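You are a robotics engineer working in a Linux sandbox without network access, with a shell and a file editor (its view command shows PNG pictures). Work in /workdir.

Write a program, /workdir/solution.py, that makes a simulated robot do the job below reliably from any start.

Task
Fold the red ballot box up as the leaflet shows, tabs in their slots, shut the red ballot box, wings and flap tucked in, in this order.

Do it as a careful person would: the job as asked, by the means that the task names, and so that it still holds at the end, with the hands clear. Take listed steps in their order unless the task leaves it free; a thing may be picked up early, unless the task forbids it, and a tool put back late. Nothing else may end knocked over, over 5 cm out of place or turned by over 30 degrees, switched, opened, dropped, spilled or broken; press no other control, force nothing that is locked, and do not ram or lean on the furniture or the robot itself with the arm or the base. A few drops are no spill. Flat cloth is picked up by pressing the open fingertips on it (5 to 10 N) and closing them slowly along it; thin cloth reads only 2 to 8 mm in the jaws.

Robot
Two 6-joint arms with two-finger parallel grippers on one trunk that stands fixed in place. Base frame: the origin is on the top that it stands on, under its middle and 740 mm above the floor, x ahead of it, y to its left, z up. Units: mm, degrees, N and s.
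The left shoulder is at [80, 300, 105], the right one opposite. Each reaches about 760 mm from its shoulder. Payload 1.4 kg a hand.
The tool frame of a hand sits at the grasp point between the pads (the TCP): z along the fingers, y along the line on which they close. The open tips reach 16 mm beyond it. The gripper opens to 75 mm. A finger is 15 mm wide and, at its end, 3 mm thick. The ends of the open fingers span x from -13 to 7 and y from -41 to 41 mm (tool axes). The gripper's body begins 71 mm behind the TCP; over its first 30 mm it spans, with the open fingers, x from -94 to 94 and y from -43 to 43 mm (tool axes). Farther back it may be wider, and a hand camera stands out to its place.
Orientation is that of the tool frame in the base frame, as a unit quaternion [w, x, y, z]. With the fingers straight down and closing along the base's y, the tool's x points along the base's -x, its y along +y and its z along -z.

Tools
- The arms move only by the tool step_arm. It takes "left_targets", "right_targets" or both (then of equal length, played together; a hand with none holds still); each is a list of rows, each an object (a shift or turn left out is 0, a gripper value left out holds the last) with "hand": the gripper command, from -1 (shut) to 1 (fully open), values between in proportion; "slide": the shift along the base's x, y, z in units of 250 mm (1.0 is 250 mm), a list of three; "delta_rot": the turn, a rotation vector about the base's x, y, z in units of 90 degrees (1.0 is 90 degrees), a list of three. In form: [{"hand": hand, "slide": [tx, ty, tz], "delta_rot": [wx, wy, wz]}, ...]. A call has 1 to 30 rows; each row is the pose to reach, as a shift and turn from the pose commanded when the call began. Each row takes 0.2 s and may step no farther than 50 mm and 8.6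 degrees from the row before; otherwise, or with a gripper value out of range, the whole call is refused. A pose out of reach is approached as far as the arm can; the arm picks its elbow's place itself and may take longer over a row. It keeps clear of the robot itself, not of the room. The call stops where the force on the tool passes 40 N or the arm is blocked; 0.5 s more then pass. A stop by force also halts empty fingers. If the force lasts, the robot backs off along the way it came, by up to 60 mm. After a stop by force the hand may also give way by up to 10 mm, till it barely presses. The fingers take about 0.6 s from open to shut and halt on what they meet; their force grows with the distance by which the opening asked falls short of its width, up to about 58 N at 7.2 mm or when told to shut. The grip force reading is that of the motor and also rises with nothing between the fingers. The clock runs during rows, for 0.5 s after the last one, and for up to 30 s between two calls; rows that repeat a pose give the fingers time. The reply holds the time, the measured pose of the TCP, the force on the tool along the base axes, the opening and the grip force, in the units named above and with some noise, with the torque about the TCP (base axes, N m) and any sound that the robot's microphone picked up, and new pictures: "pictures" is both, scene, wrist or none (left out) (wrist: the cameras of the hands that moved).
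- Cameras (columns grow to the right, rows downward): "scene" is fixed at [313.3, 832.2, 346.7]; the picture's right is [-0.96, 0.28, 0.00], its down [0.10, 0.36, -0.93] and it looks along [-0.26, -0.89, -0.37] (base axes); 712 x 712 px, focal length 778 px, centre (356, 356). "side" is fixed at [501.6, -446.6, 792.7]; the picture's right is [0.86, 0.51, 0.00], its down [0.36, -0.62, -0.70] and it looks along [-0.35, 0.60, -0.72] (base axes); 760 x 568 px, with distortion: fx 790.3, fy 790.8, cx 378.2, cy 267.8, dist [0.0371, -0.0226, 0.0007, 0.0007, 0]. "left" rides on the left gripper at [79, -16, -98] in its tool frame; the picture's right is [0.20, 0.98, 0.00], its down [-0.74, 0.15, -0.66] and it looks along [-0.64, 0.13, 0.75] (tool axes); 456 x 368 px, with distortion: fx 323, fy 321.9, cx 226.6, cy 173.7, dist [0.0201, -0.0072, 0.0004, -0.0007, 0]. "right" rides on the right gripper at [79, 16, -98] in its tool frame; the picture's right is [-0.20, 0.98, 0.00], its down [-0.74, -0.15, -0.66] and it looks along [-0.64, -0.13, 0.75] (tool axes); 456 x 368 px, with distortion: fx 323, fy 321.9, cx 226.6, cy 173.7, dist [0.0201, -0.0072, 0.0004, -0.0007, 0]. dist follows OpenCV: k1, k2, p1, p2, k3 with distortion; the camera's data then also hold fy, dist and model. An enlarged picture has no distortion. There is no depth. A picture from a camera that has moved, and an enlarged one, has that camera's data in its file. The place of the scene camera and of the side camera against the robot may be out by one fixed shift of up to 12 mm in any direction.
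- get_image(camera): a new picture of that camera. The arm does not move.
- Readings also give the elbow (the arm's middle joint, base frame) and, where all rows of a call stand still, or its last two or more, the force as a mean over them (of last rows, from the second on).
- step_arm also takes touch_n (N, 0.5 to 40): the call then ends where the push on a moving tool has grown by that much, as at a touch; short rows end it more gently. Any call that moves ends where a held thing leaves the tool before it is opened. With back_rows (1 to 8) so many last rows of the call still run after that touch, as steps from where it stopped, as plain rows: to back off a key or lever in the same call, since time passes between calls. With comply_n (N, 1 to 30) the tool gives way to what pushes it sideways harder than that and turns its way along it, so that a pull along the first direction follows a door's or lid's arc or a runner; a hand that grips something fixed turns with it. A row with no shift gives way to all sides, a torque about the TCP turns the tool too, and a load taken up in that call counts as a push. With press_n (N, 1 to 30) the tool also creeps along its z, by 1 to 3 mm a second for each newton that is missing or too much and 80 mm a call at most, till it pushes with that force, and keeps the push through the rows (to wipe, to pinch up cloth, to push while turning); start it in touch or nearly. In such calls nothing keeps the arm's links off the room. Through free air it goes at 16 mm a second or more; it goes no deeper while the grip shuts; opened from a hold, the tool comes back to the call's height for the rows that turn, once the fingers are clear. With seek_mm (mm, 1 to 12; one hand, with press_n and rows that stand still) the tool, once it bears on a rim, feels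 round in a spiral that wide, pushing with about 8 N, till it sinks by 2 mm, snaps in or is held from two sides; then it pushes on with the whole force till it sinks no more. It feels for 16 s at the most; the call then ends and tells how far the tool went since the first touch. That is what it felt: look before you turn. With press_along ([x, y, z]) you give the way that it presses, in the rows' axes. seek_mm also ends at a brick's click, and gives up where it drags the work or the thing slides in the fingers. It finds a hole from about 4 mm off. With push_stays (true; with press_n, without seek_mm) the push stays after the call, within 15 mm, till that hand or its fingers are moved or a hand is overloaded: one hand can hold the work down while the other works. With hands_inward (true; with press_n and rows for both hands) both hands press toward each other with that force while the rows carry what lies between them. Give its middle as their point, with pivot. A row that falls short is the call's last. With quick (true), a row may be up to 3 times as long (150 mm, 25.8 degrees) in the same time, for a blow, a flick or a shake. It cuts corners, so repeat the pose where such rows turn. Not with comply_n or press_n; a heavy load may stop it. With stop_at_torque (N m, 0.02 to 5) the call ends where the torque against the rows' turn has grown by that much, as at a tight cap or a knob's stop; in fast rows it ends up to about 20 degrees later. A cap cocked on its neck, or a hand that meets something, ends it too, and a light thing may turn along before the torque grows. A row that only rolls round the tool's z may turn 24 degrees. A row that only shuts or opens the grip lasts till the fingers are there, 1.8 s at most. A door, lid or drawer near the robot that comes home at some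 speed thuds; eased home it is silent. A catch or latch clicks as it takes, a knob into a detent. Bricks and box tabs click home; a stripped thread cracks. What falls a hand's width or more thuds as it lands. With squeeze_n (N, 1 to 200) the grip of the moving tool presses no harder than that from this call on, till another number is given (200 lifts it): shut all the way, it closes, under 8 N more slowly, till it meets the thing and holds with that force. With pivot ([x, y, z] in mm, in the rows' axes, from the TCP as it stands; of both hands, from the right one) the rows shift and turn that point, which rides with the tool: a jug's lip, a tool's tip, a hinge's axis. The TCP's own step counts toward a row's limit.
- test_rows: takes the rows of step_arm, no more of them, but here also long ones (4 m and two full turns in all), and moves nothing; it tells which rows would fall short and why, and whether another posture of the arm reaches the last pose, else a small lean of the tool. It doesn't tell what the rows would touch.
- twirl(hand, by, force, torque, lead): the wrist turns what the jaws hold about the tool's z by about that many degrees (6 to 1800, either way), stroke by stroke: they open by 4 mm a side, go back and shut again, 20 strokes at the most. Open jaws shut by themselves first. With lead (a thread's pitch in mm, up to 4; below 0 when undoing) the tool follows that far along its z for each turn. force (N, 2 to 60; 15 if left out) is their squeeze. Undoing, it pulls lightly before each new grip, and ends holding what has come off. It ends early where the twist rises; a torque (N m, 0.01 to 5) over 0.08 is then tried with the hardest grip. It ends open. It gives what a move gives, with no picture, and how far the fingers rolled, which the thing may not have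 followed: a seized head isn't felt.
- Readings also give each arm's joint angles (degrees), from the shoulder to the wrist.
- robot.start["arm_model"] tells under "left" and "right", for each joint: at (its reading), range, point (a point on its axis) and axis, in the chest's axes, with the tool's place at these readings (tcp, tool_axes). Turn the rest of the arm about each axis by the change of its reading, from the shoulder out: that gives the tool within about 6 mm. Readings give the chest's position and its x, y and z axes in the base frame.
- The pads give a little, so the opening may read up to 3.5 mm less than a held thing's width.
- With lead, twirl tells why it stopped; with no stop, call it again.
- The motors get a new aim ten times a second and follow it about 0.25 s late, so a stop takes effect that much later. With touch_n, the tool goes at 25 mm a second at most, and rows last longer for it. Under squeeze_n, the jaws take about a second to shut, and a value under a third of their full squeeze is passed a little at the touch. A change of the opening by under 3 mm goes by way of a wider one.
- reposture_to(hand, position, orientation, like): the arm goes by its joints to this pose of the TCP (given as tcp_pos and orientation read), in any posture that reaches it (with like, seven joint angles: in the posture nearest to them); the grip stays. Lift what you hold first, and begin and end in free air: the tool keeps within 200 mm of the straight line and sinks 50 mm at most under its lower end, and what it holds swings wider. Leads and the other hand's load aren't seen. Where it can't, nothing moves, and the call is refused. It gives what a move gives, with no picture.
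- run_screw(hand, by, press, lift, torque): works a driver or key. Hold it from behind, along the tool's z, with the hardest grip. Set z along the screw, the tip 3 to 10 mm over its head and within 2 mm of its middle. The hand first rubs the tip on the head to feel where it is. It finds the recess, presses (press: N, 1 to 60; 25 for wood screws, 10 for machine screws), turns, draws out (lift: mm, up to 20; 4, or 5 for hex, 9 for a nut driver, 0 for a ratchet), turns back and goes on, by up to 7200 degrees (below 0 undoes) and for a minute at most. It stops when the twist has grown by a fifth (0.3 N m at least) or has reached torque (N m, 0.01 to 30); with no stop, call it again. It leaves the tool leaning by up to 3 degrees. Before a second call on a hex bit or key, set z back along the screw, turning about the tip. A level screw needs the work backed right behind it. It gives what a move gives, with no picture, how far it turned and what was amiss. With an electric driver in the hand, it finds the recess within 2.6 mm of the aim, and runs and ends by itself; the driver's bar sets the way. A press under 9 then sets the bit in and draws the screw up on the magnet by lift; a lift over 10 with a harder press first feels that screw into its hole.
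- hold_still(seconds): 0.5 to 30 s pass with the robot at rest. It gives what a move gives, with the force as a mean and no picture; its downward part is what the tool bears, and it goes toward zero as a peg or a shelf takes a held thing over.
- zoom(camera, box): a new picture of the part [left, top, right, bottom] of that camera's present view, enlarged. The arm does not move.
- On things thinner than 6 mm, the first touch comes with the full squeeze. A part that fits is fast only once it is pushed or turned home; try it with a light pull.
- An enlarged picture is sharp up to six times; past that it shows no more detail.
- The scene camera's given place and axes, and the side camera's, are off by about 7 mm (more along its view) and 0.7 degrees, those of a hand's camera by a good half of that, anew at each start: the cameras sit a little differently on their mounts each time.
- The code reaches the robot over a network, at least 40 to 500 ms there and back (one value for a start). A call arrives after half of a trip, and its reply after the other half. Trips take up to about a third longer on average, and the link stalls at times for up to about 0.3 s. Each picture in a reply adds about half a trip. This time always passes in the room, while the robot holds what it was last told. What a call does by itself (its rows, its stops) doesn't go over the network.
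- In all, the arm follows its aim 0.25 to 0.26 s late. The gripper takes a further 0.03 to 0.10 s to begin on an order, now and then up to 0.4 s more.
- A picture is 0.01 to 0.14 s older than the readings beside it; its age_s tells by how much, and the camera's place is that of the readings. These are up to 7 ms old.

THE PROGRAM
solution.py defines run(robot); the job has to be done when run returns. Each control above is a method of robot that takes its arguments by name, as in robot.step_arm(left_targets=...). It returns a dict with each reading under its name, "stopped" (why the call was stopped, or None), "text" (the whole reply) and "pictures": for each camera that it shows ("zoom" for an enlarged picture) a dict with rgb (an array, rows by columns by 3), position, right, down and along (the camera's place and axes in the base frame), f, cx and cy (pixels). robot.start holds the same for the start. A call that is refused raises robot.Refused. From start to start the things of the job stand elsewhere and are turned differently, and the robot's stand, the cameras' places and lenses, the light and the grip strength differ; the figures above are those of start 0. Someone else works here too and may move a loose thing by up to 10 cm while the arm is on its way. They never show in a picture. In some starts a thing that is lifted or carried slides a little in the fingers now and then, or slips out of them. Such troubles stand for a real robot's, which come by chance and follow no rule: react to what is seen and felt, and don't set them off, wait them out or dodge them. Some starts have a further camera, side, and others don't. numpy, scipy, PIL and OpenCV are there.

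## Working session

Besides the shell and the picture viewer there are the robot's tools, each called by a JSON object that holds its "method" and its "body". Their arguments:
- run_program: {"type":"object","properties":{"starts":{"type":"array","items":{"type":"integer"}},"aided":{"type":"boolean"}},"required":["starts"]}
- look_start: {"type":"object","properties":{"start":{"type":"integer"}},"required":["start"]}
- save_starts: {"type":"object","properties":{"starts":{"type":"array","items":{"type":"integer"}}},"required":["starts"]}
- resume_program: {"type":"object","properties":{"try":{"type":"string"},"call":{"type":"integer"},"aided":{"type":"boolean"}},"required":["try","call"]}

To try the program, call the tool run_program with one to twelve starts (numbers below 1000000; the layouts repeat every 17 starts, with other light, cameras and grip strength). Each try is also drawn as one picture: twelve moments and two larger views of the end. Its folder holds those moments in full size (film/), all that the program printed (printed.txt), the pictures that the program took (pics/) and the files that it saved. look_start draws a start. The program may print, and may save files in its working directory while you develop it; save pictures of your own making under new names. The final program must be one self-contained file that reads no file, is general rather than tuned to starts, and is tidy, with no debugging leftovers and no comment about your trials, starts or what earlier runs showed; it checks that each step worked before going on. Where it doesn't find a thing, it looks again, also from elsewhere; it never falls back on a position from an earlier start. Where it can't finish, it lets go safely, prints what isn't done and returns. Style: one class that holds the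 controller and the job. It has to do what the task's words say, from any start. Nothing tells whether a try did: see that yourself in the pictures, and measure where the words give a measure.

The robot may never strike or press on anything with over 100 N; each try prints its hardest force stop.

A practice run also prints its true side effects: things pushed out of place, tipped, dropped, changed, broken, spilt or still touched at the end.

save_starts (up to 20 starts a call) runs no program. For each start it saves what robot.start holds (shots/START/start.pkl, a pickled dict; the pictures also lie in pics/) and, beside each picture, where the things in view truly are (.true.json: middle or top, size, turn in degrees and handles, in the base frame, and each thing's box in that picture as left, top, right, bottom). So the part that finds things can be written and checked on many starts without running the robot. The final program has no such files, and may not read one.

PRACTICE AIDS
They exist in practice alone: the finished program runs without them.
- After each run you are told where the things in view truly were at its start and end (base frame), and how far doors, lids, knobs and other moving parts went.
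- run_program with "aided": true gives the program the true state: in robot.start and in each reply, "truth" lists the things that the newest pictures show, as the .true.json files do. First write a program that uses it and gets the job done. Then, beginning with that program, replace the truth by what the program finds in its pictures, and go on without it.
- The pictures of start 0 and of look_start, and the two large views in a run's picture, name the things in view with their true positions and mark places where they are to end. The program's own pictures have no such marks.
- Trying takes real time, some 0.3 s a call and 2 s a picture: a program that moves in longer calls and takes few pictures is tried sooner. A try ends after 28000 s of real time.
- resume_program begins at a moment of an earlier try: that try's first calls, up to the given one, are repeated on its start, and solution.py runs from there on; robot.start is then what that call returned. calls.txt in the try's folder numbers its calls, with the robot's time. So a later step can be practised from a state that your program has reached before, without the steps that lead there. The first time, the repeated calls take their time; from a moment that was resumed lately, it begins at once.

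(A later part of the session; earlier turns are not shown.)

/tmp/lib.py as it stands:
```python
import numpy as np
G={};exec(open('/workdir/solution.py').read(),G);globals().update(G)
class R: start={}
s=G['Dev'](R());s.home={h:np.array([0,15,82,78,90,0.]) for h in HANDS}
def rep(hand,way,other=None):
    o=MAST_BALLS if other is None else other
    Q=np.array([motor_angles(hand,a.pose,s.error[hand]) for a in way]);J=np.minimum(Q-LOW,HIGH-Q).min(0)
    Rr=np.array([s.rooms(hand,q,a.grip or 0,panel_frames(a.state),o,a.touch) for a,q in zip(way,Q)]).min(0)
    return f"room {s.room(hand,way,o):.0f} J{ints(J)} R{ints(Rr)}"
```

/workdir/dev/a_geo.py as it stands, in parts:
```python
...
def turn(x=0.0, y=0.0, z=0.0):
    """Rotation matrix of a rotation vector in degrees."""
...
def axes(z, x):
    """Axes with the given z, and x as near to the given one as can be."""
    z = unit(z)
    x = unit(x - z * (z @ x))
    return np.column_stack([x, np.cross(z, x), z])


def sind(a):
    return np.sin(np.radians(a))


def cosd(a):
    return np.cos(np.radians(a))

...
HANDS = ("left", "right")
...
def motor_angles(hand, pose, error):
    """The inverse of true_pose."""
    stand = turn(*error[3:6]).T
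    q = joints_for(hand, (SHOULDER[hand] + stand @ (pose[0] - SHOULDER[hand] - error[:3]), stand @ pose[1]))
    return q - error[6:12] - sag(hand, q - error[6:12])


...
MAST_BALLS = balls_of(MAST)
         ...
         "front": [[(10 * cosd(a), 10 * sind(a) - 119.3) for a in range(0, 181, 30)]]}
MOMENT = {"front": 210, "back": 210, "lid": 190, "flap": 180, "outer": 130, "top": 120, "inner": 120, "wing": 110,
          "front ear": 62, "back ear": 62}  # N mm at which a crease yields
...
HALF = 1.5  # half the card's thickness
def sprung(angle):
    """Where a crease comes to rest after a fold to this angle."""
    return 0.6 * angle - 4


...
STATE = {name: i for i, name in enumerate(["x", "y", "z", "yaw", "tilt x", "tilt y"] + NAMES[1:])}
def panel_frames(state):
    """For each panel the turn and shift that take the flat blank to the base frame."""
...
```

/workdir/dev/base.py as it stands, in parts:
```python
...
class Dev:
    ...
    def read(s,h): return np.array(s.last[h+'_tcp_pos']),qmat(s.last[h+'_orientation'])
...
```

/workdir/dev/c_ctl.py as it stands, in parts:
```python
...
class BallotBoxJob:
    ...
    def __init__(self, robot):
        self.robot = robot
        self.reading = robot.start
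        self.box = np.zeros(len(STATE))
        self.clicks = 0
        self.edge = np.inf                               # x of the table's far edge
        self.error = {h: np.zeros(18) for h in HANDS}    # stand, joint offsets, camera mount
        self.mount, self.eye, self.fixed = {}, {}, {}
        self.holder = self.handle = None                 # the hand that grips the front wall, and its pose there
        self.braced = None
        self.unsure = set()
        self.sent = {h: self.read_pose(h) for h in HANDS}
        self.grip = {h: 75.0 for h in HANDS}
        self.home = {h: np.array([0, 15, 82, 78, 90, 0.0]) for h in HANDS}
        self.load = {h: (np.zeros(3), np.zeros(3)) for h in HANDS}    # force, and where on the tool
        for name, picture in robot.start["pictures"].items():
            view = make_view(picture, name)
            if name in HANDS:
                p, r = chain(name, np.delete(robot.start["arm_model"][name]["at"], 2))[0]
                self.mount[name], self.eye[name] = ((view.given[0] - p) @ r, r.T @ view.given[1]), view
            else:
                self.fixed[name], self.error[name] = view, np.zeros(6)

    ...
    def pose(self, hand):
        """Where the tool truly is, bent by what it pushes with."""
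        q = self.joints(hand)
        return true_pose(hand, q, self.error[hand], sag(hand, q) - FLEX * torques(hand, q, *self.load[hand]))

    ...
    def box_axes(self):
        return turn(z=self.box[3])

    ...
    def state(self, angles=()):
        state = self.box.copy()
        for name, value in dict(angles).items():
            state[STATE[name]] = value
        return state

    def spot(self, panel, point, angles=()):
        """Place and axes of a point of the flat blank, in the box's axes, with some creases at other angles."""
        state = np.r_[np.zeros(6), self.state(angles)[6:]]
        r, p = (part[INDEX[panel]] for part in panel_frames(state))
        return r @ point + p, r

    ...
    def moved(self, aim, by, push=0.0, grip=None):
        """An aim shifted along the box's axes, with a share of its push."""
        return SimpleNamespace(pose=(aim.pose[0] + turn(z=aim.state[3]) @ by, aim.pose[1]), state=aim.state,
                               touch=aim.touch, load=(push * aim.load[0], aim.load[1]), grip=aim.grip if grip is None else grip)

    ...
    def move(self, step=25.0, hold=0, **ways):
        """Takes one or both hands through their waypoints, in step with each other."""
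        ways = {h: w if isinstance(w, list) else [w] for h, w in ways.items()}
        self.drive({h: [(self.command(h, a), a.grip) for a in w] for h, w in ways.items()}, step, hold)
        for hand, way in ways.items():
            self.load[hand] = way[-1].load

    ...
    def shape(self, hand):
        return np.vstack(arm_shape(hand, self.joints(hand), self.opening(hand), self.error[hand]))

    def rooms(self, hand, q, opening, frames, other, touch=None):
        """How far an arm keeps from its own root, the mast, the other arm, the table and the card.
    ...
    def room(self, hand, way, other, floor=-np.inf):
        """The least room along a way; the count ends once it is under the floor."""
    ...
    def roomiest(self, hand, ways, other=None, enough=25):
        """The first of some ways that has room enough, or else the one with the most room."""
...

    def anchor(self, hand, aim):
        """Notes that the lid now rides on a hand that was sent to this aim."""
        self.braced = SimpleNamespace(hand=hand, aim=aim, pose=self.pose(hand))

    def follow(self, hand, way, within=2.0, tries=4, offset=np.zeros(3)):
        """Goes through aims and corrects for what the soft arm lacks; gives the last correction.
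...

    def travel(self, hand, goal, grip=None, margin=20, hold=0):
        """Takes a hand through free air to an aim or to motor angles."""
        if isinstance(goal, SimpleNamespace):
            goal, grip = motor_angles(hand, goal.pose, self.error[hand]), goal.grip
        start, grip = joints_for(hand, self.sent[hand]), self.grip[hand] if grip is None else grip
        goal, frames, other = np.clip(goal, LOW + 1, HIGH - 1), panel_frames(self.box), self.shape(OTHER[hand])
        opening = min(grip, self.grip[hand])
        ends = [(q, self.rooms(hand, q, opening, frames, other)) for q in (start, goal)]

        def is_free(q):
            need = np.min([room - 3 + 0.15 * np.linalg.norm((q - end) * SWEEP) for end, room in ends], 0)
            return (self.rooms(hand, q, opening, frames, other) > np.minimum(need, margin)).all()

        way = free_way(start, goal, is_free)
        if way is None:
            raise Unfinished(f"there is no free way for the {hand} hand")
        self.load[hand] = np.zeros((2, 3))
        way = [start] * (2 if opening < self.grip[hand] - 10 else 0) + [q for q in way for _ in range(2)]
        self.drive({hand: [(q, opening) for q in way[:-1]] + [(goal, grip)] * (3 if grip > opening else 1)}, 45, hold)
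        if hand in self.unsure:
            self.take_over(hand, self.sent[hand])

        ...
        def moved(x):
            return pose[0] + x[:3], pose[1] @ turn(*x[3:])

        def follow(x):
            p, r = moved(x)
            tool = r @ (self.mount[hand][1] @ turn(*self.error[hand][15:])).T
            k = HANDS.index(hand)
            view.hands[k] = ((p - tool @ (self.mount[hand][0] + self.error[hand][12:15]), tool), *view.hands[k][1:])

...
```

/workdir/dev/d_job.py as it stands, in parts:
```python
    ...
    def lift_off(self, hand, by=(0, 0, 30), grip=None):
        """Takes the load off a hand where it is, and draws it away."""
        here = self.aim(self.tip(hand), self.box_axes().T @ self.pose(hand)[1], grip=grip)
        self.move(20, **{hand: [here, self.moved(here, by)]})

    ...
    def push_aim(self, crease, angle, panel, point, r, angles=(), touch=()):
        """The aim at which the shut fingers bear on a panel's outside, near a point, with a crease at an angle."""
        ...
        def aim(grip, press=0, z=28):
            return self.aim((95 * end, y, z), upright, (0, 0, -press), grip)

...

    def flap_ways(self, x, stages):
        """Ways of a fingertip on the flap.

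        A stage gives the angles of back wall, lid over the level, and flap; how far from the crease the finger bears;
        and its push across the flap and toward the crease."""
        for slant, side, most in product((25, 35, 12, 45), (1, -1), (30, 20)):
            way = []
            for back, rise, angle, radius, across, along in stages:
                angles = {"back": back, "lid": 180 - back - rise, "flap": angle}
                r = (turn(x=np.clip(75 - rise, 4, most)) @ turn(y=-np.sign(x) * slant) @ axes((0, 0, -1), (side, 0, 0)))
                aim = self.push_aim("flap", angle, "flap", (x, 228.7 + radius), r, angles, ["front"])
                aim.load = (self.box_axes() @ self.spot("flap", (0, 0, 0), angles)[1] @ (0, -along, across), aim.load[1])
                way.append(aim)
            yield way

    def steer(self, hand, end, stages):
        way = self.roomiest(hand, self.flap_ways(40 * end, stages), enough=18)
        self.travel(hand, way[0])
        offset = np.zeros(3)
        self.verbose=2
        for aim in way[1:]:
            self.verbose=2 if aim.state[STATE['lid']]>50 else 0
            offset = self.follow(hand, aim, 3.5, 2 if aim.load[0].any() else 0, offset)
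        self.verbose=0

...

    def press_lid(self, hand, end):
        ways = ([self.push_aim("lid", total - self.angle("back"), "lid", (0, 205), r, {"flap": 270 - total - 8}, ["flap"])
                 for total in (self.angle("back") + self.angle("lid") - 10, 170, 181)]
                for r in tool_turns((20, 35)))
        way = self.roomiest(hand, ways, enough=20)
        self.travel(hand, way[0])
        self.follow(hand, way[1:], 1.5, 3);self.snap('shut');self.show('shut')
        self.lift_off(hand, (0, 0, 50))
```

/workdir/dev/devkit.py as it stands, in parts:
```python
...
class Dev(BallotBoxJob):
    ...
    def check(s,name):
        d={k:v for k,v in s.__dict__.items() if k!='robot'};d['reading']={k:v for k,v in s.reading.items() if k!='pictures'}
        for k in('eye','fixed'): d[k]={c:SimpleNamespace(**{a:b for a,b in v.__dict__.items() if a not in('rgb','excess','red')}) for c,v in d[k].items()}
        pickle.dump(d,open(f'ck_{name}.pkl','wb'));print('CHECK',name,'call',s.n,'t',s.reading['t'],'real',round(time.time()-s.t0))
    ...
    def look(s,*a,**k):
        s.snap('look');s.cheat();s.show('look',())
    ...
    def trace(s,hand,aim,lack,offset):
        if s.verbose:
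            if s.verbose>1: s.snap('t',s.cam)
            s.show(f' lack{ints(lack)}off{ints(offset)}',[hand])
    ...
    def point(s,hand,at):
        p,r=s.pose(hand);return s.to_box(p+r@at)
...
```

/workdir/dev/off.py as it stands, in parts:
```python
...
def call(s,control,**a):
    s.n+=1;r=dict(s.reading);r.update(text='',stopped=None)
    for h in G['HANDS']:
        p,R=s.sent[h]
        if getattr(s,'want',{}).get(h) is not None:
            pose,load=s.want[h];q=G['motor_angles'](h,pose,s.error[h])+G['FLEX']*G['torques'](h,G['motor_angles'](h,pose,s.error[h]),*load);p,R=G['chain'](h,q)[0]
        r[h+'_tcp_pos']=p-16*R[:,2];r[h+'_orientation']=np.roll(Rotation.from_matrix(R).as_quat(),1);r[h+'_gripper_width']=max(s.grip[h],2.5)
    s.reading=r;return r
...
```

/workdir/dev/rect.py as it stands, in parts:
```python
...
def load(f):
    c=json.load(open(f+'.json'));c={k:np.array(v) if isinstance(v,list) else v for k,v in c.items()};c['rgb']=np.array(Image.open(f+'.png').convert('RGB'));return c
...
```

View /workdir/pics/m.png

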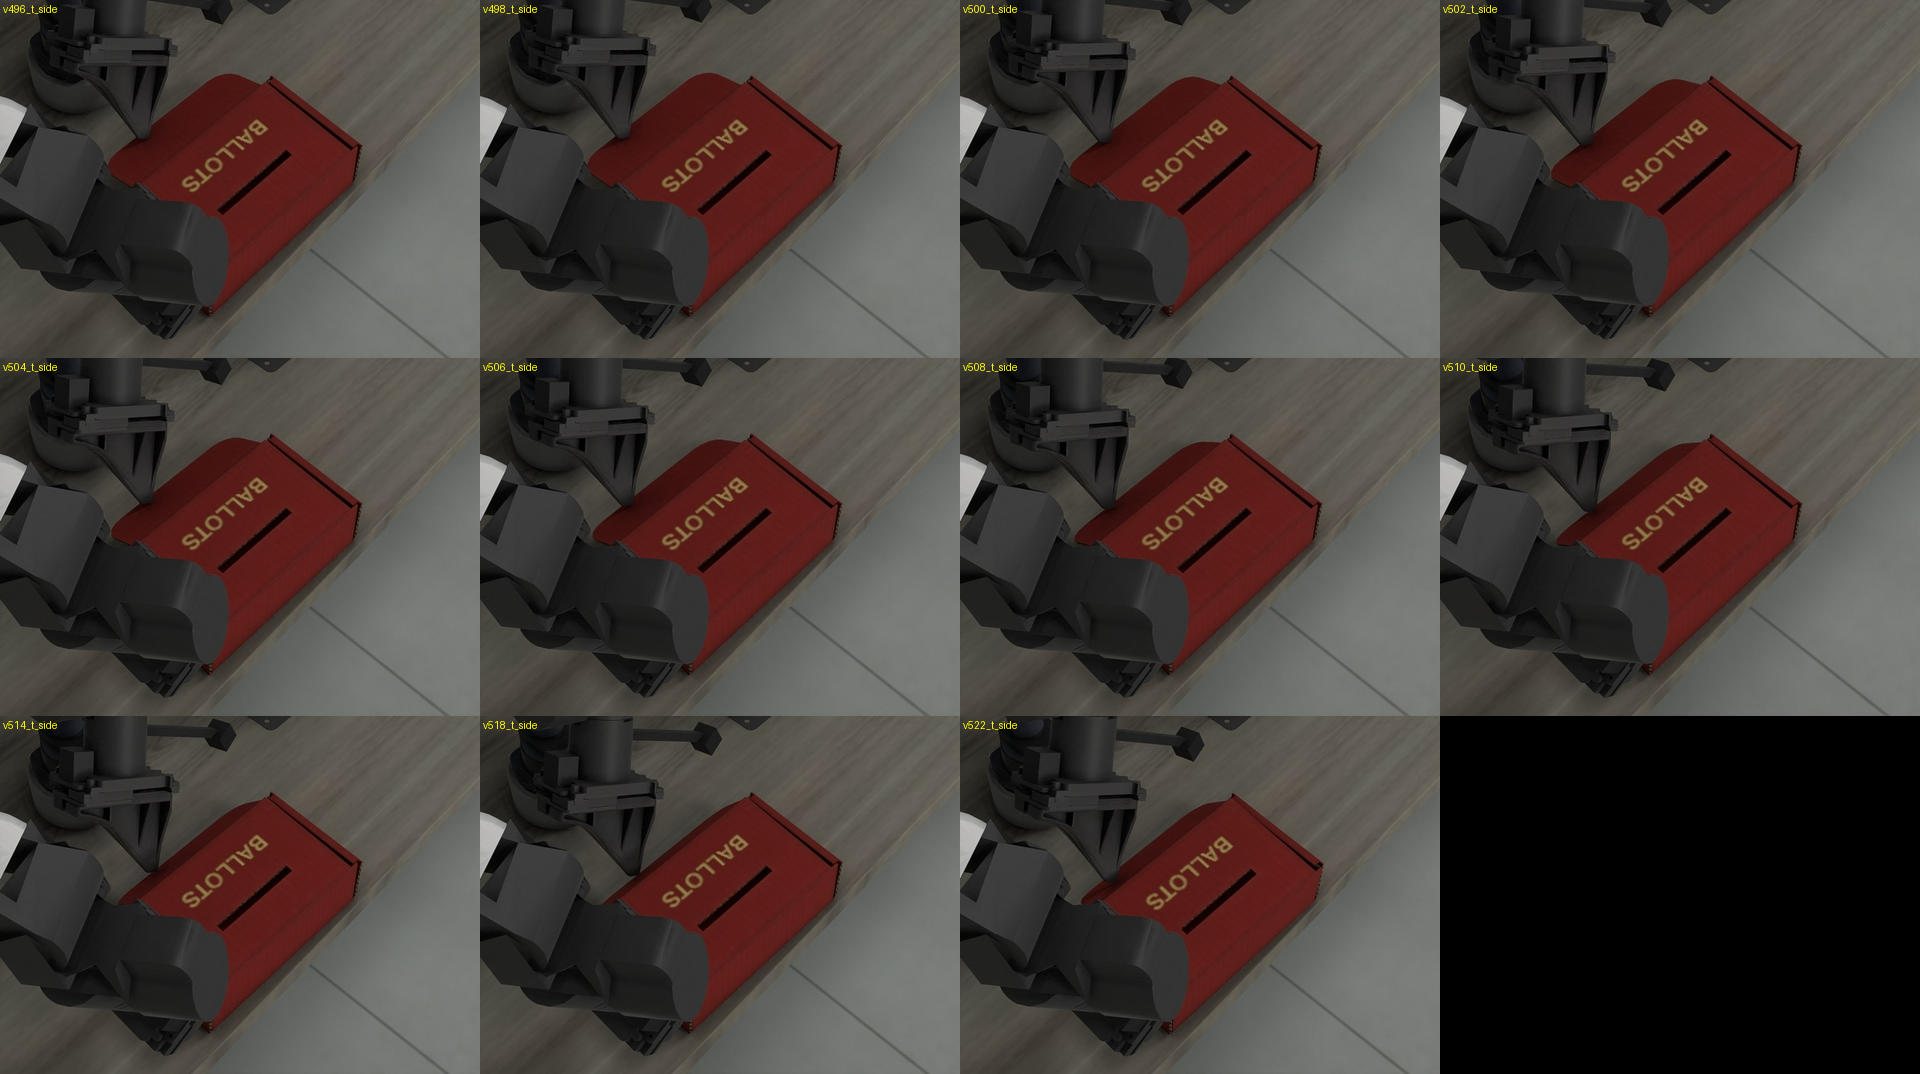

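```bash
cd /workdir
cat > /tmp/s5.py <<'E'
exec(open('/tmp/lib.py').read())
other=s.shape('right')
def way(x,slant,side,Lend,P=105):
    w=[]
    for t in (0,.25,.5,.75,1):
        ang={'lid':Lend*min(1,1.5*t),'flap':P*t}
        p,f=s.spot('flap',(x,250,0),ang)
        w.append(s.aim(p,f@axes((sind(slant),-cosd(slant),0),(side,0,0)),grip=20,angles=ang,touch=['flap']))
    return w
for box in ((236,-4,-93),(225,15,-77),(225,-15,-103),(225,40,-110)):
  s.box[[0,1,3]]=box;print(box)
  for Lend in (0,-15,-30):
    res=[]
    for x,slant,side in product((-30,0,30),(0,15,30,45),(1,-1)):
        w=way(x,slant,side,Lend);res.append((s.room('left',w,MAST_BALLS),x,slant,side))
    res.sort(reverse=True)
    for r in res[:2]: print('  ',Lend,r[1:],rep('left',way(*r[1:],Lend),other if box[1]==-4 else None))
E
python3 /tmp/s5.py
```

```text
(236, -4, -93)
   0 (-30, 45, 1) room -25 J[134,57,1,-8,47,-4] R[82,95,120,86,4]
   0 (0, 45, 1) room -31 J[127,62,5,-7,49,-10] R[99,85,90,86,0]
   -15 (0, 30, -1) room 22 J[99,74,21,12,47,30] R[161,81,57,126,22]
   -15 (-30, 30, -1) room 22 J[102,67,15,11,50,30] R[140,94,85,125,22]
   -30 (0, 30, -1) room 24 J[106,80,31,12,56,46] R[165,126,50,142,24]
   -30 (-30, 30, -1) room 23 J[109,74,26,11,59,45] R[165,140,80,142,23]
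(225, 15, -77)
   0 (30, 45, -1) room -43 J[93,70,17,-14,41,9] R[133,38,38,65,8]
   0 (0, 45, -1) room -57 J[92,63,10,-19,40,8] R[109,49,49,64,16]
   -15 (0, 30, -1) room 22 J[94,75,23,19,26,30] R[128,59,59,125,22]
   -15 (-30, 30, -1) room 22 J[94,68,16,18,25,30] R[104,65,65,124,22]
   -30 (0, 30, -1) room 24 J[101,77,32,19,36,55] R[146,108,108,141,24]
   -30 (-30, 30, -1) room 24 J[102,70,26,18,36,55] R[123,112,112,140,24]
(225, -15, -103)
   0 (0, 45, 1) room -20 J[129,67,9,-7,46,-1] R[111,83,83,86,1]
   0 (30, 45, 1) room -22 J[123,71,12,-5,48,-7] R[125,73,73,86,-10]
   -15 (0, 30, -1) room 21 J[100,73,19,7,58,30] R[155,85,85,126,23]
   -15 (-30, 30, -1) room 19 J[104,67,14,6,62,30] R[136,102,102,126,22]
   -30 (0, 30, -1) room 21 J[106,80,30,7,64,43] R[169,128,128,143,24]
   -30 (-30, 30, -1) room 19 J[111,75,25,6,63,42] R[170,142,142,142,23]
(225, 40, -110)
   0 (30, 45, 1) room -30 J[137,65,6,-10,43,12] R[102,95,95,84,-10]
   0 (0, 45, 1) room -38 J[146,64,5,-13,43,19] R[96,117,117,82,1]
   -15 (0, 45, -1) room 15 J[124,57,5,11,45,31] R[96,138,138,125,15]
   -15 (30, 30, -1) room 8 J[103,64,11,4,61,30] R[126,97,97,126,8]
   -30 (0, 45, -1) room 16 J[128,67,18,11,45,37] R[138,162,162,139,16]
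   -30 (30, 30, -1) room 8 J[110,73,24,4,61,41] R[163,127,127,143,8]
```

```bash
cd /workdir && python3 - <<'E'
p='/workdir/dev/c_ctl.py';t=open(p).read()
a=t.index("    def anchor(self");b=t.index("    def travel(self")
t=t[:a]+'''    def follow(self, hand, way, within=2.0, tries=4, offset=np.zeros(3), free=(1, 1, 1)):
        """Goes through aims and corrects, along the free axes, for what the soft arm lacks; gives the last correction."""
        way = way if isinstance(way, list) else [way]
        for k, aim in enumerate(way + way[-1:] * tries):
            self.move(hold=1, **{hand: self.moved(aim, offset, 1)})
            lack = (aim.pose[0] - self.pose(hand)[0]) @ turn(z=aim.state[3]) * free
            self.trace(hand, aim, lack, offset)
            if k >= len(way) - 1 and np.linalg.norm(lack) < within:
                break
            offset = np.clip(offset + 0.8 * np.clip(lack, -12, 12), -25, 25)
        return offset

'''+t[b:]
t=t.replace("        self.braced = None\n","")
open(p,'w').write(t)
p='/workdir/dev/d_job.py';t=open(p).read()
a=t.index("    def steer(self");b=t.index("    def press_lid(self")
t=t[:a]+'''    def bend_ways(self, end):
        """Ways on which a hand grips the flap from above and bends it, with the lid leaning back."""
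        lean, flap = self.angle("back") + self.angle("lid") - 90, self.angle("flap")
        stages = [(305, 40, lean, flap, 0), (250, 40, lean, flap, 0), (250, 0, lean, flap, 0), (250, 0, -8, 30, 2.5),
                  (250, 0, -15, 58, 3), (250, 0, -20, 84, 3), (250, 0, -20, 107, 3),
                  (250, 0, -16, 85, 1.5), (250, 0, -10, 58, 0), (250, 40, -10, 58, 0), (310, 40, -10, 58, 0)]
        for slant, x, side in product((30, 38, 22), (0, -25), (-1, 1)):
            way = []
            for y, grip, lean, angle, force in stages:
                angles = {"lid": 90 + lean - self.angle("back"), "flap": angle}
                place, frame = self.spot("flap", (end * (x - (y - 250) * sind(slant)), y, 0), angles)
                way.append(self.aim(place, frame @ axes((end * sind(slant), -cosd(slant), 0), (side * end, 0, 0)),
                                    (0, force, -1), grip, angles=angles, touch=["flap"]))
            yield way

    def crease_flap(self, hand, end):
        way = self.roomiest(hand, self.bend_ways(end), enough=18)
        self.travel(hand, way[0])
        offset = self.follow(hand, way[1], 2.5, 2)
        self.move(hold=4, **{hand: self.moved(way[2], offset)})
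        self.verbose=2
        self.follow(hand, way[3:7], 3, 2, offset, (0, 1, 0))
        self.verbose=0
        self.move(hold=1, **{hand: [self.moved(a, offset, 1) for a in way[7:9]]})
        self.move(hold=3, **{hand: self.moved(way[9], offset)})
        self.move(**{hand: self.moved(way[10], offset)})
        self.box[6:] = way[-1].state[6:]

    def tuck_flap(self, hand, end):
        """Lowers the lid by its flap, bends that further and steers its edge down behind the front wall."""
        back, flap = self.angle("back"), self.angle("flap")
        rise = 180 - back - self.angle("lid")
        stages = [(back, rise + 5, flap - 14, 0, 0), (back, rise - 5, flap + 6, 0.8, 0), (89, 75, 75, 1.8, -0.4),
                  (89, 60, 85, 2.6, -0.6), (88, 48, 94, 3.6, -0.8), (87, 40, 100, 4.5, -0.9), (86, 35, 104, 5, -1),
                  (85, 29, 103, 5, -1), (85, 23, 100, 4.6, -1)]
        stages = stages[:2] + [stage for stage in stages[2:] if stage[1] < rise - 8 or stage[1] < 41]
        way = self.roomiest(hand, self.flap_ways(40 * end, stages), enough=18)
        self.travel(hand, way[0])
        offset = np.zeros(3)
        self.verbose=2
        for aim in way[1:]:
            offset = self.follow(hand, aim, 3, 2, offset, (0, 1, 1))
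        self.verbose=0
        self.lift_off(hand, (0, -35, 10))
        self.box[6:] = way[-1].state[6:]

'''+t[b:]
t=t.replace("for back, rise, angle, radius, across, along in stages","for back, rise, angle, across, along in stages").replace("(x, 228.7 + radius)","(x, 266)")
t=t.replace("turn(x=np.clip(75 - rise, 4, most))","turn(x=np.clip(100 - rise, 4, most))")
open(p,'w').write(t)
E
./mk 049 pin && python3 dev/off.py
```

```text
/workdir/runs/049_start11/ck_pin.pkl call 478
 plan left [34,162,95,56,130,26] z [50,64,-58] x [-87,37,-33] q [71,-22,116,39,113,-44] 0.1s
 plan left [53,136,71,77,92,23] z [57,41,-71] x [-82,29,-50] q [78,-7,132,16,109,-28] 0.1s
 plan left [48,124,109,24,105,37] z [-0,34,-94] x [-100,0,0] q [74,18,97,61,108,-18] 0.0s
```

{"method": "resume_program", "body": {"try": "049_start11", "call": 478, "aided": true}}

```text
start 11: the program ran to its end; ended at 930 s after 70 calls; force stops 0; side effects: none; picture: runs/051_start11/film.png
truly, at the start (base frame, mm): red ballot box middle [186.0, 17.0, 2.0], turned 80.0 degrees; red ballot box right inner wall middle [223.0, 212.0, 2.0], turned to 0.0 degrees (shut 90.0, open 0.0); red ballot box right front ear middle [293.0, 119.0, 2.0], turned to -0.0 degrees (shut 90.0, open 0.0); red ballot box right wall top middle [216.0, 179.0, 2.0], turned to 0.0 degrees (shut 90.0, open 0.0); red ballot box left front ear middle [250.0, -117.0, 2.0], turned to -0.0 degrees (shut 90.0, open 0.0); red ballot box right outer wall middle [210.0, 144.0, 2.0], turned to -0.0 degrees (shut 90.0, open 0.0); red ballot box left inner wall middle [150.0, -179.0, 2.0], turned to 0.0 degrees (shut 90.0, open 0.0); red ballot box left wall top middle [157.0, -146.0, 2.0], turned to 0.0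 degrees (shut 90.0, open 0.0); red ballot box left outer wall middle [163.0, -111.0, 2.0], turned to -0.0 degrees (shut 90.0, open 0.0); red ballot box right back ear middle [123.0, 150.0, 2.0], turned to -0.0 degrees (shut 90.0, open 0.0); red ballot box front wall middle [273.0, 1.0, 2.0], turned to 0.0 degrees (shut 90.0, open 0.0); red ballot box left back ear middle [80.0, -86.0, 2.0], turned to 0.0 degrees (shut 90.0, open 0.0); red ballot box right lid wing middle [34.0, 157.0, 2.0], turned to 0.0 degrees (shut 90.0, open 0.0); red ballot box back wall middle [100.0, 32.0, 2.0], turned to -0.0 degrees (shut 90.0, open 0.0)
truly, at the end (base frame, mm): red ballot box middle [233.0, -4.0, 2.0], turned -93.0 degrees; red ballot box right wall top middle [229.0, -99.0, 65.0], turned to 82.3 degrees (shut 90.0, open 0.0); red ballot box left wall top middle [238.0, 91.0, 65.0], turned to 85.5 degrees (shut 90.0, open 0.0); red ballot box right lid wing middle [226.0, -92.0, 78.0], turned to 88.2 degrees (shut 90.0, open 0.0); red ballot box left lid wing middle [234.0, 83.0, 78.0], turned to 89.2 degrees (shut 90.0, open 0.0); red ballot box right outer wall middle [228.0, -103.0, 33.0], turned to 89.6 degrees (shut 90.0, open 0.0); red ballot box left outer wall middle [238.0, 94.0, 33.0], turned to 89.6 degrees (shut 90.0, open 0.0); red ballot box right inner wall middle [229.0, -96.0, 34.0], turned to 97.0 degrees (shut 90.0, open 0.0); red ballot box left inner wall middle [237.0, 87.0, 34.0], turned to 93.8 degrees (shut 90.0, open 0.0); red ballot box back wall middle [289.0, -7.0, 33.0], turned to 91.2 degrees (shut 90.0, open 0.0); red ballot box lid middle [243.0, -5.0, 97.0], turned to 53.0 degrees (shut 90.0, open 0.0); red ballot box tuck flap middle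 [172.0, -1.0, 122.0], turned to 50.5 degrees (shut 90.0, open 0.0); red ballot box front wall middle [177.0, -2.0, 33.0], turned to 91.0 degrees (shut 90.0, open 0.0)
truly, parts that move: red ballot box right inner wall turns from 90 (shut) to 0 (open) degrees: 0 at the start, 0 to 98.4 on the way, 97 at the end; red ballot box right front ear turns from 90 (shut) to 0 (open) degrees: -0 at the start, -0 to 90 on the way, 89.5 at the end; red ballot box right wall top turns from 90 (shut) to 0 (open) degrees: 0 at the start, 0 to 82.4 on the way, 82.3 at the end; red ballot box left front ear turns from 90 (shut) to 0 (open) degrees: -0 at the start, -0 to -0 on the way, -0 at the end; red ballot box right outer wall turns from 90 (shut) to 0 (open) degrees: -0 at the start, -0 to 90.4 on the way, 89.6 at the end; red ballot box left inner wall turns from 90 (shut) to 0 (open) degrees: 0 at the start, 0 to 93.9 on the way, 93.8 at the end; red ballot box left wall top turns from 90 (shut) to 0 (open) degrees: 0 at the start, 0 to 85.5 on the way, 85.5 at the end; red ballot box left outer wall turns from 90 (shut) to 0 (open) degrees: -0 at the start, -0 to 89.6 on the way, 89.6 at the end
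 lack[-0,-2,-0]off[4,2,4]#485 L[2,65,192]f[0,-1,1]g2 [234,-4,2] -93/0 B=86 L=-4 P=28
 lack[-0,0,-0]off[4,0,4]#487 L[2,70,187]f[0,-2,2]g2 [234,-4,2] -93/0 B=84 L=-6 P=54
 lack[-0,-2,-0]off[4,0,4]#489 L[4,76,178]f[-1,-2,2]g2 [234,-4,3] -93/1 B=84 L=-11 P=81
 lack[-0,-0,-0]off[4,-1,4]#491 L[4,72,171]f[-1,-1,1]g2 [235,-4,3] -93/1 B=84 L=-10 P=102
look#496  [235,-4,2] -93/0 B=84 P=54 w+=87 w-=89
CHECK creased call 496 t 855.2 real 36
 lack[0,-2,3]off[0,0,0]#499 L[40,40,195]f[-0,1,2]g0 [235,-4,2] -93/0 B=84 L=6 P=56
 lack[-0,-1,3]off[0,-1,2]#501 L[40,39,195]f[-0,1,1]g0 [235,-4,2] -93/0 
 lack[-0,1,-3]off[0,-1,2]#503 L[44,-8,179]f[1,2,2]g0 [235,-4,2] -93/0 B=88 L=13 P=77
 lack[-0,1,-1]off[0,-1,-0]#505 L[44,-9,177]f[2,1,3]g0 [235,-4,2] -93/0 B=88 L=13 P=79
 lack[-0,-2,-3]off[0,-1,-0]#507 L[44,-31,151]f[1,0,4]g0 [235,-4,2] -93/0 B=91 L=22 P=93
 lack[-0,-0,-1]off[0,-3,-2]#509 L[44,-33,149]f[1,1,2]g0 [235,-4,2] -93/0 B=91 L=23 P=93
 lack[-0,-3,-5]off[0,-3,-2]#511 L[43,-41,128]f[0,-1,4]g0 [235,-4,2] -93/0 B=91 L=33 P=102
 lack[-0,-0,-1]off[0,-5,-6]#513 L[43,-44,123]f[1,-0,3]g0 [235,-4,2] -93/0 B=91 L=35 P=102
 lack[-0,-2,-4]off[0,-5,-6]#515 L[43,-45,110]f[-0,-1,4]g0 [235,-4,2] -93/0 B=91 L=41 P=109
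 lack[-0,-1,-0]off[0,-7,-10]#517 L[42,-47,105]f[0,-1,2]g0 [235,-4,2] -93/0 B=91 L=42 P=110
 lack[0,-4,13]off[0,-7,-10]#519 L[29,-43,81]f[0,0,-0]g0 [235,-4,2] -93/0 B=91 L=19 P=64
 lack[0,-2,12]off[0,-10,-0]#521 L[25,-45,83]f[0,1,-0]g0 [235,-4,2] -93/0 
 lack[0,-2,2]off[0,-11,9]#523 L[26,-45,92]f[-0,0,-0]g0 [235,-4,2] -93/0 
 lack[0,-3,-10]off[0,-13,11]#525 L[30,-46,93]f[-0,0,0]g0 [235,-4,2] -93/0 
 lack[0,-0,-2]off[0,-16,3]#527 L[28,-49,85]f[0,1,2]g0 [235,-4,2] -93/0 
 lack[0,0,-4]off[0,-16,3]#529 L[29,-53,76]f[0,1,0]g0 [235,-4,2] -93/0 
 lack[0,0,-1]off[0,-15,-0]#531 L[30,-53,73]f[0,-0,0]g0 [235,-4,2] -93/0 
look#534  [235,-4,2] -93/0 B=91 L=19 P=64 w+=87 w-=89
CHECK tucked call 534 t 895.9 real 104
shut#542 L[2,-25,71]f[-1,3,10]g0 R[88,-6,68]f[1,-1,24]g0 [235,-4,2] -93/0 B=91 L=86 P=50 w+=89 w-=89
look#548  [233,-4,2] -93/0 B=91 L=53 P=50 w+=88 w-=89
```

```bash
cd /workdir
python3 - <<'E'
p='/workdir/dev/d_job.py';t=open(p).read()
a=t.index("    def flap_ways(self");b=t.index("    def bend_ways(self")
t=t[:a]+t[b:]
a=t.index("    def tuck_flap(self")
t=t[:a]+'''    def rise(self):
        """The lid's angle over the level."""
        return 180 - self.angle("back") - self.angle("lid")

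    def lid_ways(self, panel, point, stages):
        """Ways of a fingertip on lid or flap.

        A stage gives the back wall's angle, the lid's rise, the flap's angle, and the push along and across the panel."""
        for slant, side, most in product((25, 35, 12, 45), (1, -1), (30, 20)):
            way = []
            for back, rise, flap, along, across in stages:
                angles = {"back": back, "lid": 180 - back - rise, "flap": flap}
                r = turn(x=np.clip(95 - rise, 0, most)) @ turn(y=-np.sign(point[0]) * slant) @ axes((0, 0, -1), (side, 0, 0))
                aim = self.push_aim("flap", flap, panel, point, r, angles, ["front", "lid", "flap"])
                aim.load = (self.box_axes() @ self.spot(panel, (0, 0, 0), angles)[1] @ (0, along, across), aim.load[1])
                way.append(aim)
            yield way

    def lower_lid(self, hand, end, last, force):
        """Pushes the lid down to a rise and lets it come back."""
        back, first, flap = self.angle("back"), self.rise(), self.angle("flap")
        rises = np.linspace(first, last, 2 + int((first - last) / 22))
        stages = [(back, first + 9, flap, 0, 0)] + [(89, rise, flap, 0, force) for rise in rises[1:]]
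        way = self.roomiest(hand, self.lid_ways("lid", (15 * end, 212), stages), enough=18)
        self.travel(hand, way[0])
        self.verbose=2
        self.follow(hand, way[1:], 2.5, 2, free=(0, 1, 1))
        self.verbose=0
        self.move(12, **{hand: [self.moved(a, (0, 0, 8)) for a in way[::-1] if a.state[STATE["lid"]] > 15]})
        self.box[STATE["lid"]] = sprung(180 - back - last)

    def tuck_flap(self, hand, end):
        """Bends the flap further and steers its edge down behind the front wall."""
        back, first, flap, lid = self.angle("back"), self.rise(), self.angle("flap"), self.angle("lid")
        stages = [(back, first + 3, flap - 14, 0, 0)]
        for wall, rise, angle in ((back, (first + 33) / 2, flap + 5), (88, 33, 68), (87, 31, 79), (86, 31, 90), (85, 33, 99),
                                  (85, 34, 104), (85, 29, 102), (85, 23, 99)):
            across = MOMENT["flap"] * np.clip((angle - flap) / (0.67 * flap + 7), 0, 1) / 37
            moment = MOMENT["lid"] * np.clip((first - rise) / (0.67 * lid + 7), -1, 1)
            stages.append((wall, rise, angle, (moment - across * (37 + 109 * cosd(angle))) / (109 * sind(angle)), across))
        way = self.roomiest(hand, self.lid_ways("flap", (40 * end, 266), stages), enough=18)
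        self.travel(hand, way[0])
        offset = np.zeros(3)
        self.verbose=2
        for aim in way[1:]:
            offset = self.follow(hand, aim, 3, 2, offset, (0, 1, 1))
        self.verbose=0
        self.lift_off(hand, (0, -35, 10))
        self.box[6:] = way[-1].state[6:]
'''
open(p,'w').write(t)
E
sed -i 's/"lid": 190, "flap": 180/"lid": 220, "flap": 200/' dev/a_geo.py
cat > dev/exp.py <<'E'
def run(robot):
    s=Dev(robot);s.home={h:np.array([0,15,82,78,90,0.]) for h in HANDS}
    s.lower_lid('left',1,10,2.4);s.look();s.check('lowered')
    s.tuck_flap('left',1);s.look();s.check('tucked')
    s.lower_lid('left',1,-1,3);s.look()
    s.lift_off('right',(20,0,40))
    for h in HANDS: s.travel(h,s.home[h])
    s.look();s.call('hold_still',seconds=10);s.look()
E
./mk 051 creased && python3 dev/off.py
```

```text
/workdir/runs/051_start11/ck_creased.pkl call 496
 plan left [33,132,95,47,123,15] z [42,45,-78] x [-91,21,-37] q [76,-5,124,32,106,-26] 0.1s
 plan left [119,141,69,60,110,35] z [42,45,-78] x [-91,21,-37] q [80,0,121,28,116,-24] 0.1s
 plan left [145,128,84,81,106,36] z [42,45,-78] x [-91,21,-37] q [77,-4,127,28,107,-26] 0.0s
```

{"method": "resume_program", "body": {"try": "051_start11", "call": 496, "aided": true}}

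```text
start 11: the program ran to its end; ended at 951 s after 66 calls; force stops 0; side effects: none; picture: runs/052_start11/film.png
truly, at the start (base frame, mm): red ballot box middle [186.0, 17.0, 2.0], turned 80.0 degrees; red ballot box right inner wall middle [223.0, 212.0, 2.0], turned to 0.0 degrees (shut 90.0, open 0.0); red ballot box right front ear middle [293.0, 119.0, 2.0], turned to -0.0 degrees (shut 90.0, open 0.0); red ballot box right wall top middle [216.0, 179.0, 2.0], turned to 0.0 degrees (shut 90.0, open 0.0); red ballot box left front ear middle [250.0, -117.0, 2.0], turned to -0.0 degrees (shut 90.0, open 0.0); red ballot box right outer wall middle [210.0, 144.0, 2.0], turned to -0.0 degrees (shut 90.0, open 0.0); red ballot box left inner wall middle [150.0, -179.0, 2.0], turned to 0.0 degrees (shut 90.0, open 0.0); red ballot box left wall top middle [157.0, -146.0, 2.0], turned to 0.0 degrees (shut 90.0, open 0.0); red ballot box left outer wall middle [163.0, -111.0, 2.0], turned to -0.0 degrees (shut 90.0, open 0.0); red ballot box right back ear middle [123.0, 150.0, 2.0], turned to -0.0 degrees (shut 90.0, open 0.0); red ballot box front wall middle [273.0, 1.0, 2.0], turned to 0.0 degrees (shut 90.0, open 0.0); red ballot box left back ear middle [80.0, -86.0, 2.0], turned to 0.0 degrees (shut 90.0, open 0.0); red ballot box right lid wing middle [34.0, 157.0, 2.0], turned to 0.0 degrees (shut 90.0, open 0.0); red ballot box back wall middle [100.0, 32.0, 2.0], turned to -0.0 degrees (shut 90.0, open 0.0)
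truly, at the end (base frame, mm): red ballot box middle [235.0, -3.0, 2.0], turned -93.0 degrees; red ballot box right back ear middle [262.0, -100.0, 32.0], turned to 89.5 degrees (shut 90.0, open 0.0); red ballot box right wall top middle [230.0, -98.0, 65.0], turned to 82.6 degrees (shut 90.0, open 0.0); red ballot box left wall top middle [240.0, 92.0, 65.0], turned to 85.6 degrees (shut 90.0, open 0.0); red ballot box right lid wing middle [229.0, -91.0, 79.0], turned to 88.1 degrees (shut 90.0, open 0.0); red ballot box left lid wing middle [238.0, 84.0, 79.0], turned to 89.1 degrees (shut 90.0, open 0.0); red ballot box right outer wall middle [230.0, -102.0, 33.0], turned to 89.6 degrees (shut 90.0, open 0.0); red ballot box left outer wall middle [240.0, 95.0, 33.0], turned to 89.6 degrees (shut 90.0, open 0.0); red ballot box right inner wall middle [230.0, -95.0, 34.0], turned to 96.9 degrees (shut 90.0, open 0.0); red ballot box left inner wall middle [240.0, 88.0, 34.0], turned to 93.8 degrees (shut 90.0, open 0.0); red ballot box back wall middle [292.0, -6.0, 33.0], turned to 90.2 degrees (shut 90.0, open 0.0); red ballot box lid middle [247.0, -4.0, 98.0], turned to 52.6 degrees (shut 90.0, open 0.0); red ballot box tuck flap middle [177.0, 0.0, 124.0], turned to 51.8 degrees (shut 90.0, open 0.0); red ballot box front wall middle [179.0, 0.0, 33.0], turned to 90.2 degrees (shut 90.0, open 0.0)
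truly, parts that move: red ballot box right inner wall turns from 90 (shut) to 0 (open) degrees: 0 at the start, 0 to 98.4 on the way, 96.9 at the end; red ballot box right front ear turns from 90 (shut) to 0 (open) degrees: -0 at the start, -0 to 90 on the way, 89.5 at the end; red ballot box right wall top turns from 90 (shut) to 0 (open) degrees: 0 at the start, 0 to 82.7 on the way, 82.6 at the end; red ballot box left front ear turns from 90 (shut) to 0 (open) degrees: -0 at the start, -0 to -0 on the way, -0 at the end; red ballot box right outer wall turns from 90 (shut) to 0 (open) degrees: -0 at the start, -0 to 90.4 on the way, 89.6 at the end; red ballot box left inner wall turns from 90 (shut) to 0 (open) degrees: 0 at the start, 0 to 93.9 on the way, 93.8 at the end; red ballot box left wall top turns from 90 (shut) to 0 (open) degrees: 0 at the start, 0 to 85.6 on the way, 85.6 at the end; red ballot box left outer wall turns from 90 (shut) to 0 (open) degrees: -0 at the start, -0 to 89.6 on the way, 89.6 at the end
 lack[-0,4,4]off[0,0,0]#499 L[18,39,152]f[-1,2,1]g0 [235,-4,2] -93/0 B=91 L=14 P=54
 lack[-0,-1,2]off[0,3,3]#501 L[16,8,140]f[1,3,2]g0 [235,-4,2] -93/0 B=91 L=34 P=54
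 lack[-0,-4,-4]off[0,2,5]#503 L[16,-15,121]f[2,2,1]g0 [235,-4,2] -93/0 B=91 L=52 P=54
 lack[0,1,-2]off[0,-1,2]#505 L[13,-33,87]f[1,0,3]g0 [234,-4,2] -93/0 B=91 L=77 P=54
look#508  [235,-4,2] -93/0 B=91 L=42 P=54 w+=88 w-=89
CHECK lowered call 508 t 873.8 real 31
 lack[0,-1,-3]off[0,0,0]#511 L[39,-64,130]f[-0,-0,2]g0 [235,-4,2] -93/0 B=91 L=48 P=56
 lack[0,-1,-1]off[0,-1,-3]#513 L[39,-65,127]f[0,-1,2]g0 [235,-4,2] -93/0 B=91 L=49 P=58
 lack[0,-0,-2]off[0,-1,-3]#515 L[39,-66,108]f[1,-1,2]g0 [235,-4,2] -93/0 B=91 L=54 P=73
 lack[0,1,-2]off[0,-1,-3]#517 L[40,-63,98]f[0,-3,2]g0 [235,-4,2] -93/0 B=91 L=57 P=82
 lack[0,2,-2]off[0,-1,-3]#519 L[40,-58,93]f[-1,-4,2]g0 [235,-4,2] -93/0 B=91 L=58 P=96
 lack[0,-1,-2]off[0,-1,-3]#521 L[40,-48,94]f[1,-5,2]g0 [235,-4,2] -93/0 B=87 L=60 P=104
 lack[0,-3,-2]off[0,-1,-3]#523 L[40,-43,94]f[1,-2,2]g0 [235,-4,2] -93/0 B=85 L=58 P=109
 lack[0,-3,-2]off[0,-3,-5]#525 L[40,-43,94]f[1,-3,3]g0 [235,-4,2] -93/0 B=85 L=58 P=110
 lack[0,-3,-1]off[0,-6,-6]#527 L[40,-43,93]f[0,-1,2]g0 [235,-4,2] -93/0 
 lack[0,-3,-1]off[0,-8,-8]#529 L[39,-46,84]f[0,-2,1]g0 [235,-4,2] -93/0 
 lack[0,-3,-1]off[0,-11,-9]#531 L[39,-46,84]f[0,-1,2]g0 [235,-4,2] -93/0 B=85 L=59 P=109
 lack[0,-5,1]off[0,-11,-9]#533 L[35,-48,71]f[-0,-0,1]g0 [235,-4,2] -93/0 B=84 L=41 P=65
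 lack[0,-4,1]off[0,-15,-8]#535 L[34,-48,71]f[-0,1,0]g0 [235,-4,2] -93/0 
 lack[0,-1,2]off[0,-18,-7]#537 L[33,-51,70]f[0,0,0]g0 [235,-4,2] -93/0 
look#540  [235,-4,2] -93/0 B=84 L=41 P=65 w+=87 w-=89
CHECK tucked call 540 t 906.7 real 83
 lack[0,5,9]off[0,0,0]#543 L[12,-19,113]f[-1,1,1]g0 [235,-4,2] -93/0 B=88 L=62 P=64
 lack[0,-1,-2]off[0,4,7]#545 L[12,-28,99]f[1,1,1]g0 [235,-4,2] -93/0 B=89 L=72 P=64
 lack[0,-3,-9]off[0,3,6]#547 L[13,-32,76]f[-1,0,4]g0 [235,-4,2] -93/0 B=90 L=86 P=56
 lack[0,-3,-6]off[0,1,-1]#549 L[13,-32,74]f[-2,-1,7]g0 [235,-4,2] -93/0 B=90 L=86 P=50
 lack[0,-3,-5]off[0,-1,-6]#551 L[13,-32,73]f[-3,-2,9]g0 [235,-4,2] -93/0 B=90 L=87 P=44
look#554  [236,-4,2] -93/0 B=90 L=53 P=52 w+=88 w-=89
look#559  [235,-3,2] -93/0 
look#562  [235,-3,2] -93/0
```

```bash
cd /workdir
python3 - <<'E'
p='/workdir/dev/d_job.py';t=open(p).read()
a=t.index("    def lid_ways(self")
t=t[:a]+'''    def shut_ways(self, end):
        """Ways on which the rear finger takes the lid down, while the front one bends the flap in behind the front wall."""
        back, first, flap = self.angle("back"), self.rise(), self.angle("flap")
        stages = ([(back, first + 9, flap, 75, 0, 0)]
                  + [(89, rise, flap, 75, 2.8, 0) for rise in (78, 62, 47, 34) if rise < first]
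                  + [(88, 33, 76, 62, 1.5, 2), (87, 33, 90, 50, 1.5, 3), (86, 33, 107, 38, 2.2, 3.5), (86, 27, 104, 38, 2.5, 3),
                     (86, 21, 100, 38, 2.5, 3), (86, 21, 98, 75, 2.5, 0), (86, 10, 92, 75, 2.8, 0), (86, -1, 86, 75, 4, 0)])
        for slant, side in product((25, 35, 12), (1, -1)):
            way = []
            for back, rise, flap, grip, on_lid, on_flap in stages:
                angles = {"back": back, "lid": 180 - back - rise, "flap": flap}
                r = turn(x=np.clip(90 - rise, 0, 30)) @ turn(y=-end * slant) @ axes((0, 0, -1), (side, 0, 0))
                place, lid = self.spot("lid", (30 * end, 202, -HALF), angles)
                push = on_lid * lid[:, 2] + on_flap * self.spot("flap", (0, 0, 0), angles)[1][:, 2]
                corner = (-6 * np.sign(r[2, 0]), np.sign(r[1, 1]) * grip / 2, 0)
                way.append(self.aim(place, r, push, grip, corner, angles, touch=["lid", "flap", "front"]))
            yield way

    def shut_lid(self, hand, end):
        way = self.roomiest(hand, self.shut_ways(end), enough=18)
        self.travel(hand, way[0])
        offset = self.follow(hand, way[1:-8], 2.5, 1, free=(0, 1, 1))
        self.verbose=2
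        for aim in way[-8:]:
            offset = self.follow(hand, aim, 2.5, 2, offset, (0, 1, 1))
        self.verbose=0
        self.lift_off(hand, (0, -25, 50))
        self.box[6:] = way[-1].state[6:]
'''
open(p,'w').write(t)
E
cat > dev/exp.py <<'E'
def run(robot):
    s=Dev(robot);s.home={h:np.array([0,15,82,78,90,0.]) for h in HANDS}
    s.shut_lid('left',1);s.look();s.check('shut')
    s.lift_off('right',(20,0,40))
    for h in HANDS: s.travel(h,s.home[h])
    s.look();s.call('hold_still',seconds=10);s.look()
E
./mk 051 creased && python3 dev/off.py
```

```text
/workdir/runs/051_start11/ck_creased.pkl call 496
 plan left [52,135,51,27,67,7] z [42,45,-78] x [-91,21,-37] q [82,2,127,25,108,-21] 0.1sTraceback (most recent call last):
  File "/workdir/dev/off.py", line 27, in <module>
    G['run'](R())
    ~~~~~~~~^^^^^
  File "<string>", line 1475, in run
  File "<string>", line 1369, in shut_lid
  File "/workdir/dev/off.py", line 22, in travel
    s.want=getattr(s,'want',{});s.want[h]=None;oldt(s,h,*a,**k)
                                               ~~~~^^^^^^^^^^^^
  File "<string>", line 780, in travel
Unfinished: there is no free way for the left hand
```

```bash
cd /workdir && python3 - <<'E'
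p='/workdir/dev/d_job.py';t=open(p).read()
t=t.replace("""touch=["lid", "flap", "front"]))
            yield way

    def shut_lid""","""touch=["lid", "flap", "front"]))
            over = self.moved(way[0], self.box_axes().T @ way[0].pose[1] @ (0, 0, -75))
            over.state = way[0].state = self.box.copy()
            yield [over] + way

    def shut_lid""")
t=t.replace("(back, first + 9, flap, 75, 0, 0)","(back, first + 6, flap, 75, 0, 0)")
open(p,'w').write(t)
E
./mk 051 creased; cat > /tmp/s5.py <<'E'
exec(open('/tmp/lib.py').read())
o=s.shape('right')
for w in s.shut_ways(1):
    print(rep('left',w,o),[int(s.rooms('left',motor_angles('left',a.pose,s.error['left']),a.grip,panel_frames(a.state),o,a.touch)[4]) for a in w])
E
python3 /tmp/s5.py; python3 dev/off.py
```

```text
/workdir/runs/051_start11/ck_creased.pkl call 496
room -97 J[100,71,29,9,67,-32] R[140,52,47,49,0] [60, 0, 0, 0, 2, 8, 19, 17, 20, 20, 17, 19, 23, 21]
room -0 J[91,86,49,-0,67,78] R[129,51,27,67,5] [60, 5, 8, 7, 15, 28, 35, 35, 35, 35, 30, 41, 37, 25]
room -80 J[105,67,19,20,57,-27] R[117,53,53,33,-11] [52, -10, -5, -5, 0, 0, 1, 6, 1, 1, 3, 3, 7, 6]
room 4 J[93,78,38,14,61,76] R[131,48,47,67,4] [58, 4, 5, 4, 3, 11, 22, 21, 18, 18, 18, 29, 19, 16]
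room -124 J[95,80,42,-8,63,-41] R[145,52,13,66,8] [63, 8, 11, 10, 18, 28, 35, 35, 35, 35, 35, 35, 39, 41]
room -81 J[90,73,12,-27,62,82] R[49,51,6,66,21] [65, 21, 26, 25, 34, 35, 35, 35, 35, 35, 35, 41, 41, 40]
 plan left [41,131,48,47,67,4] z [57,41,-71] x [-82,29,-50] q [80,-6,138,13,103,-26] 0.2s
```

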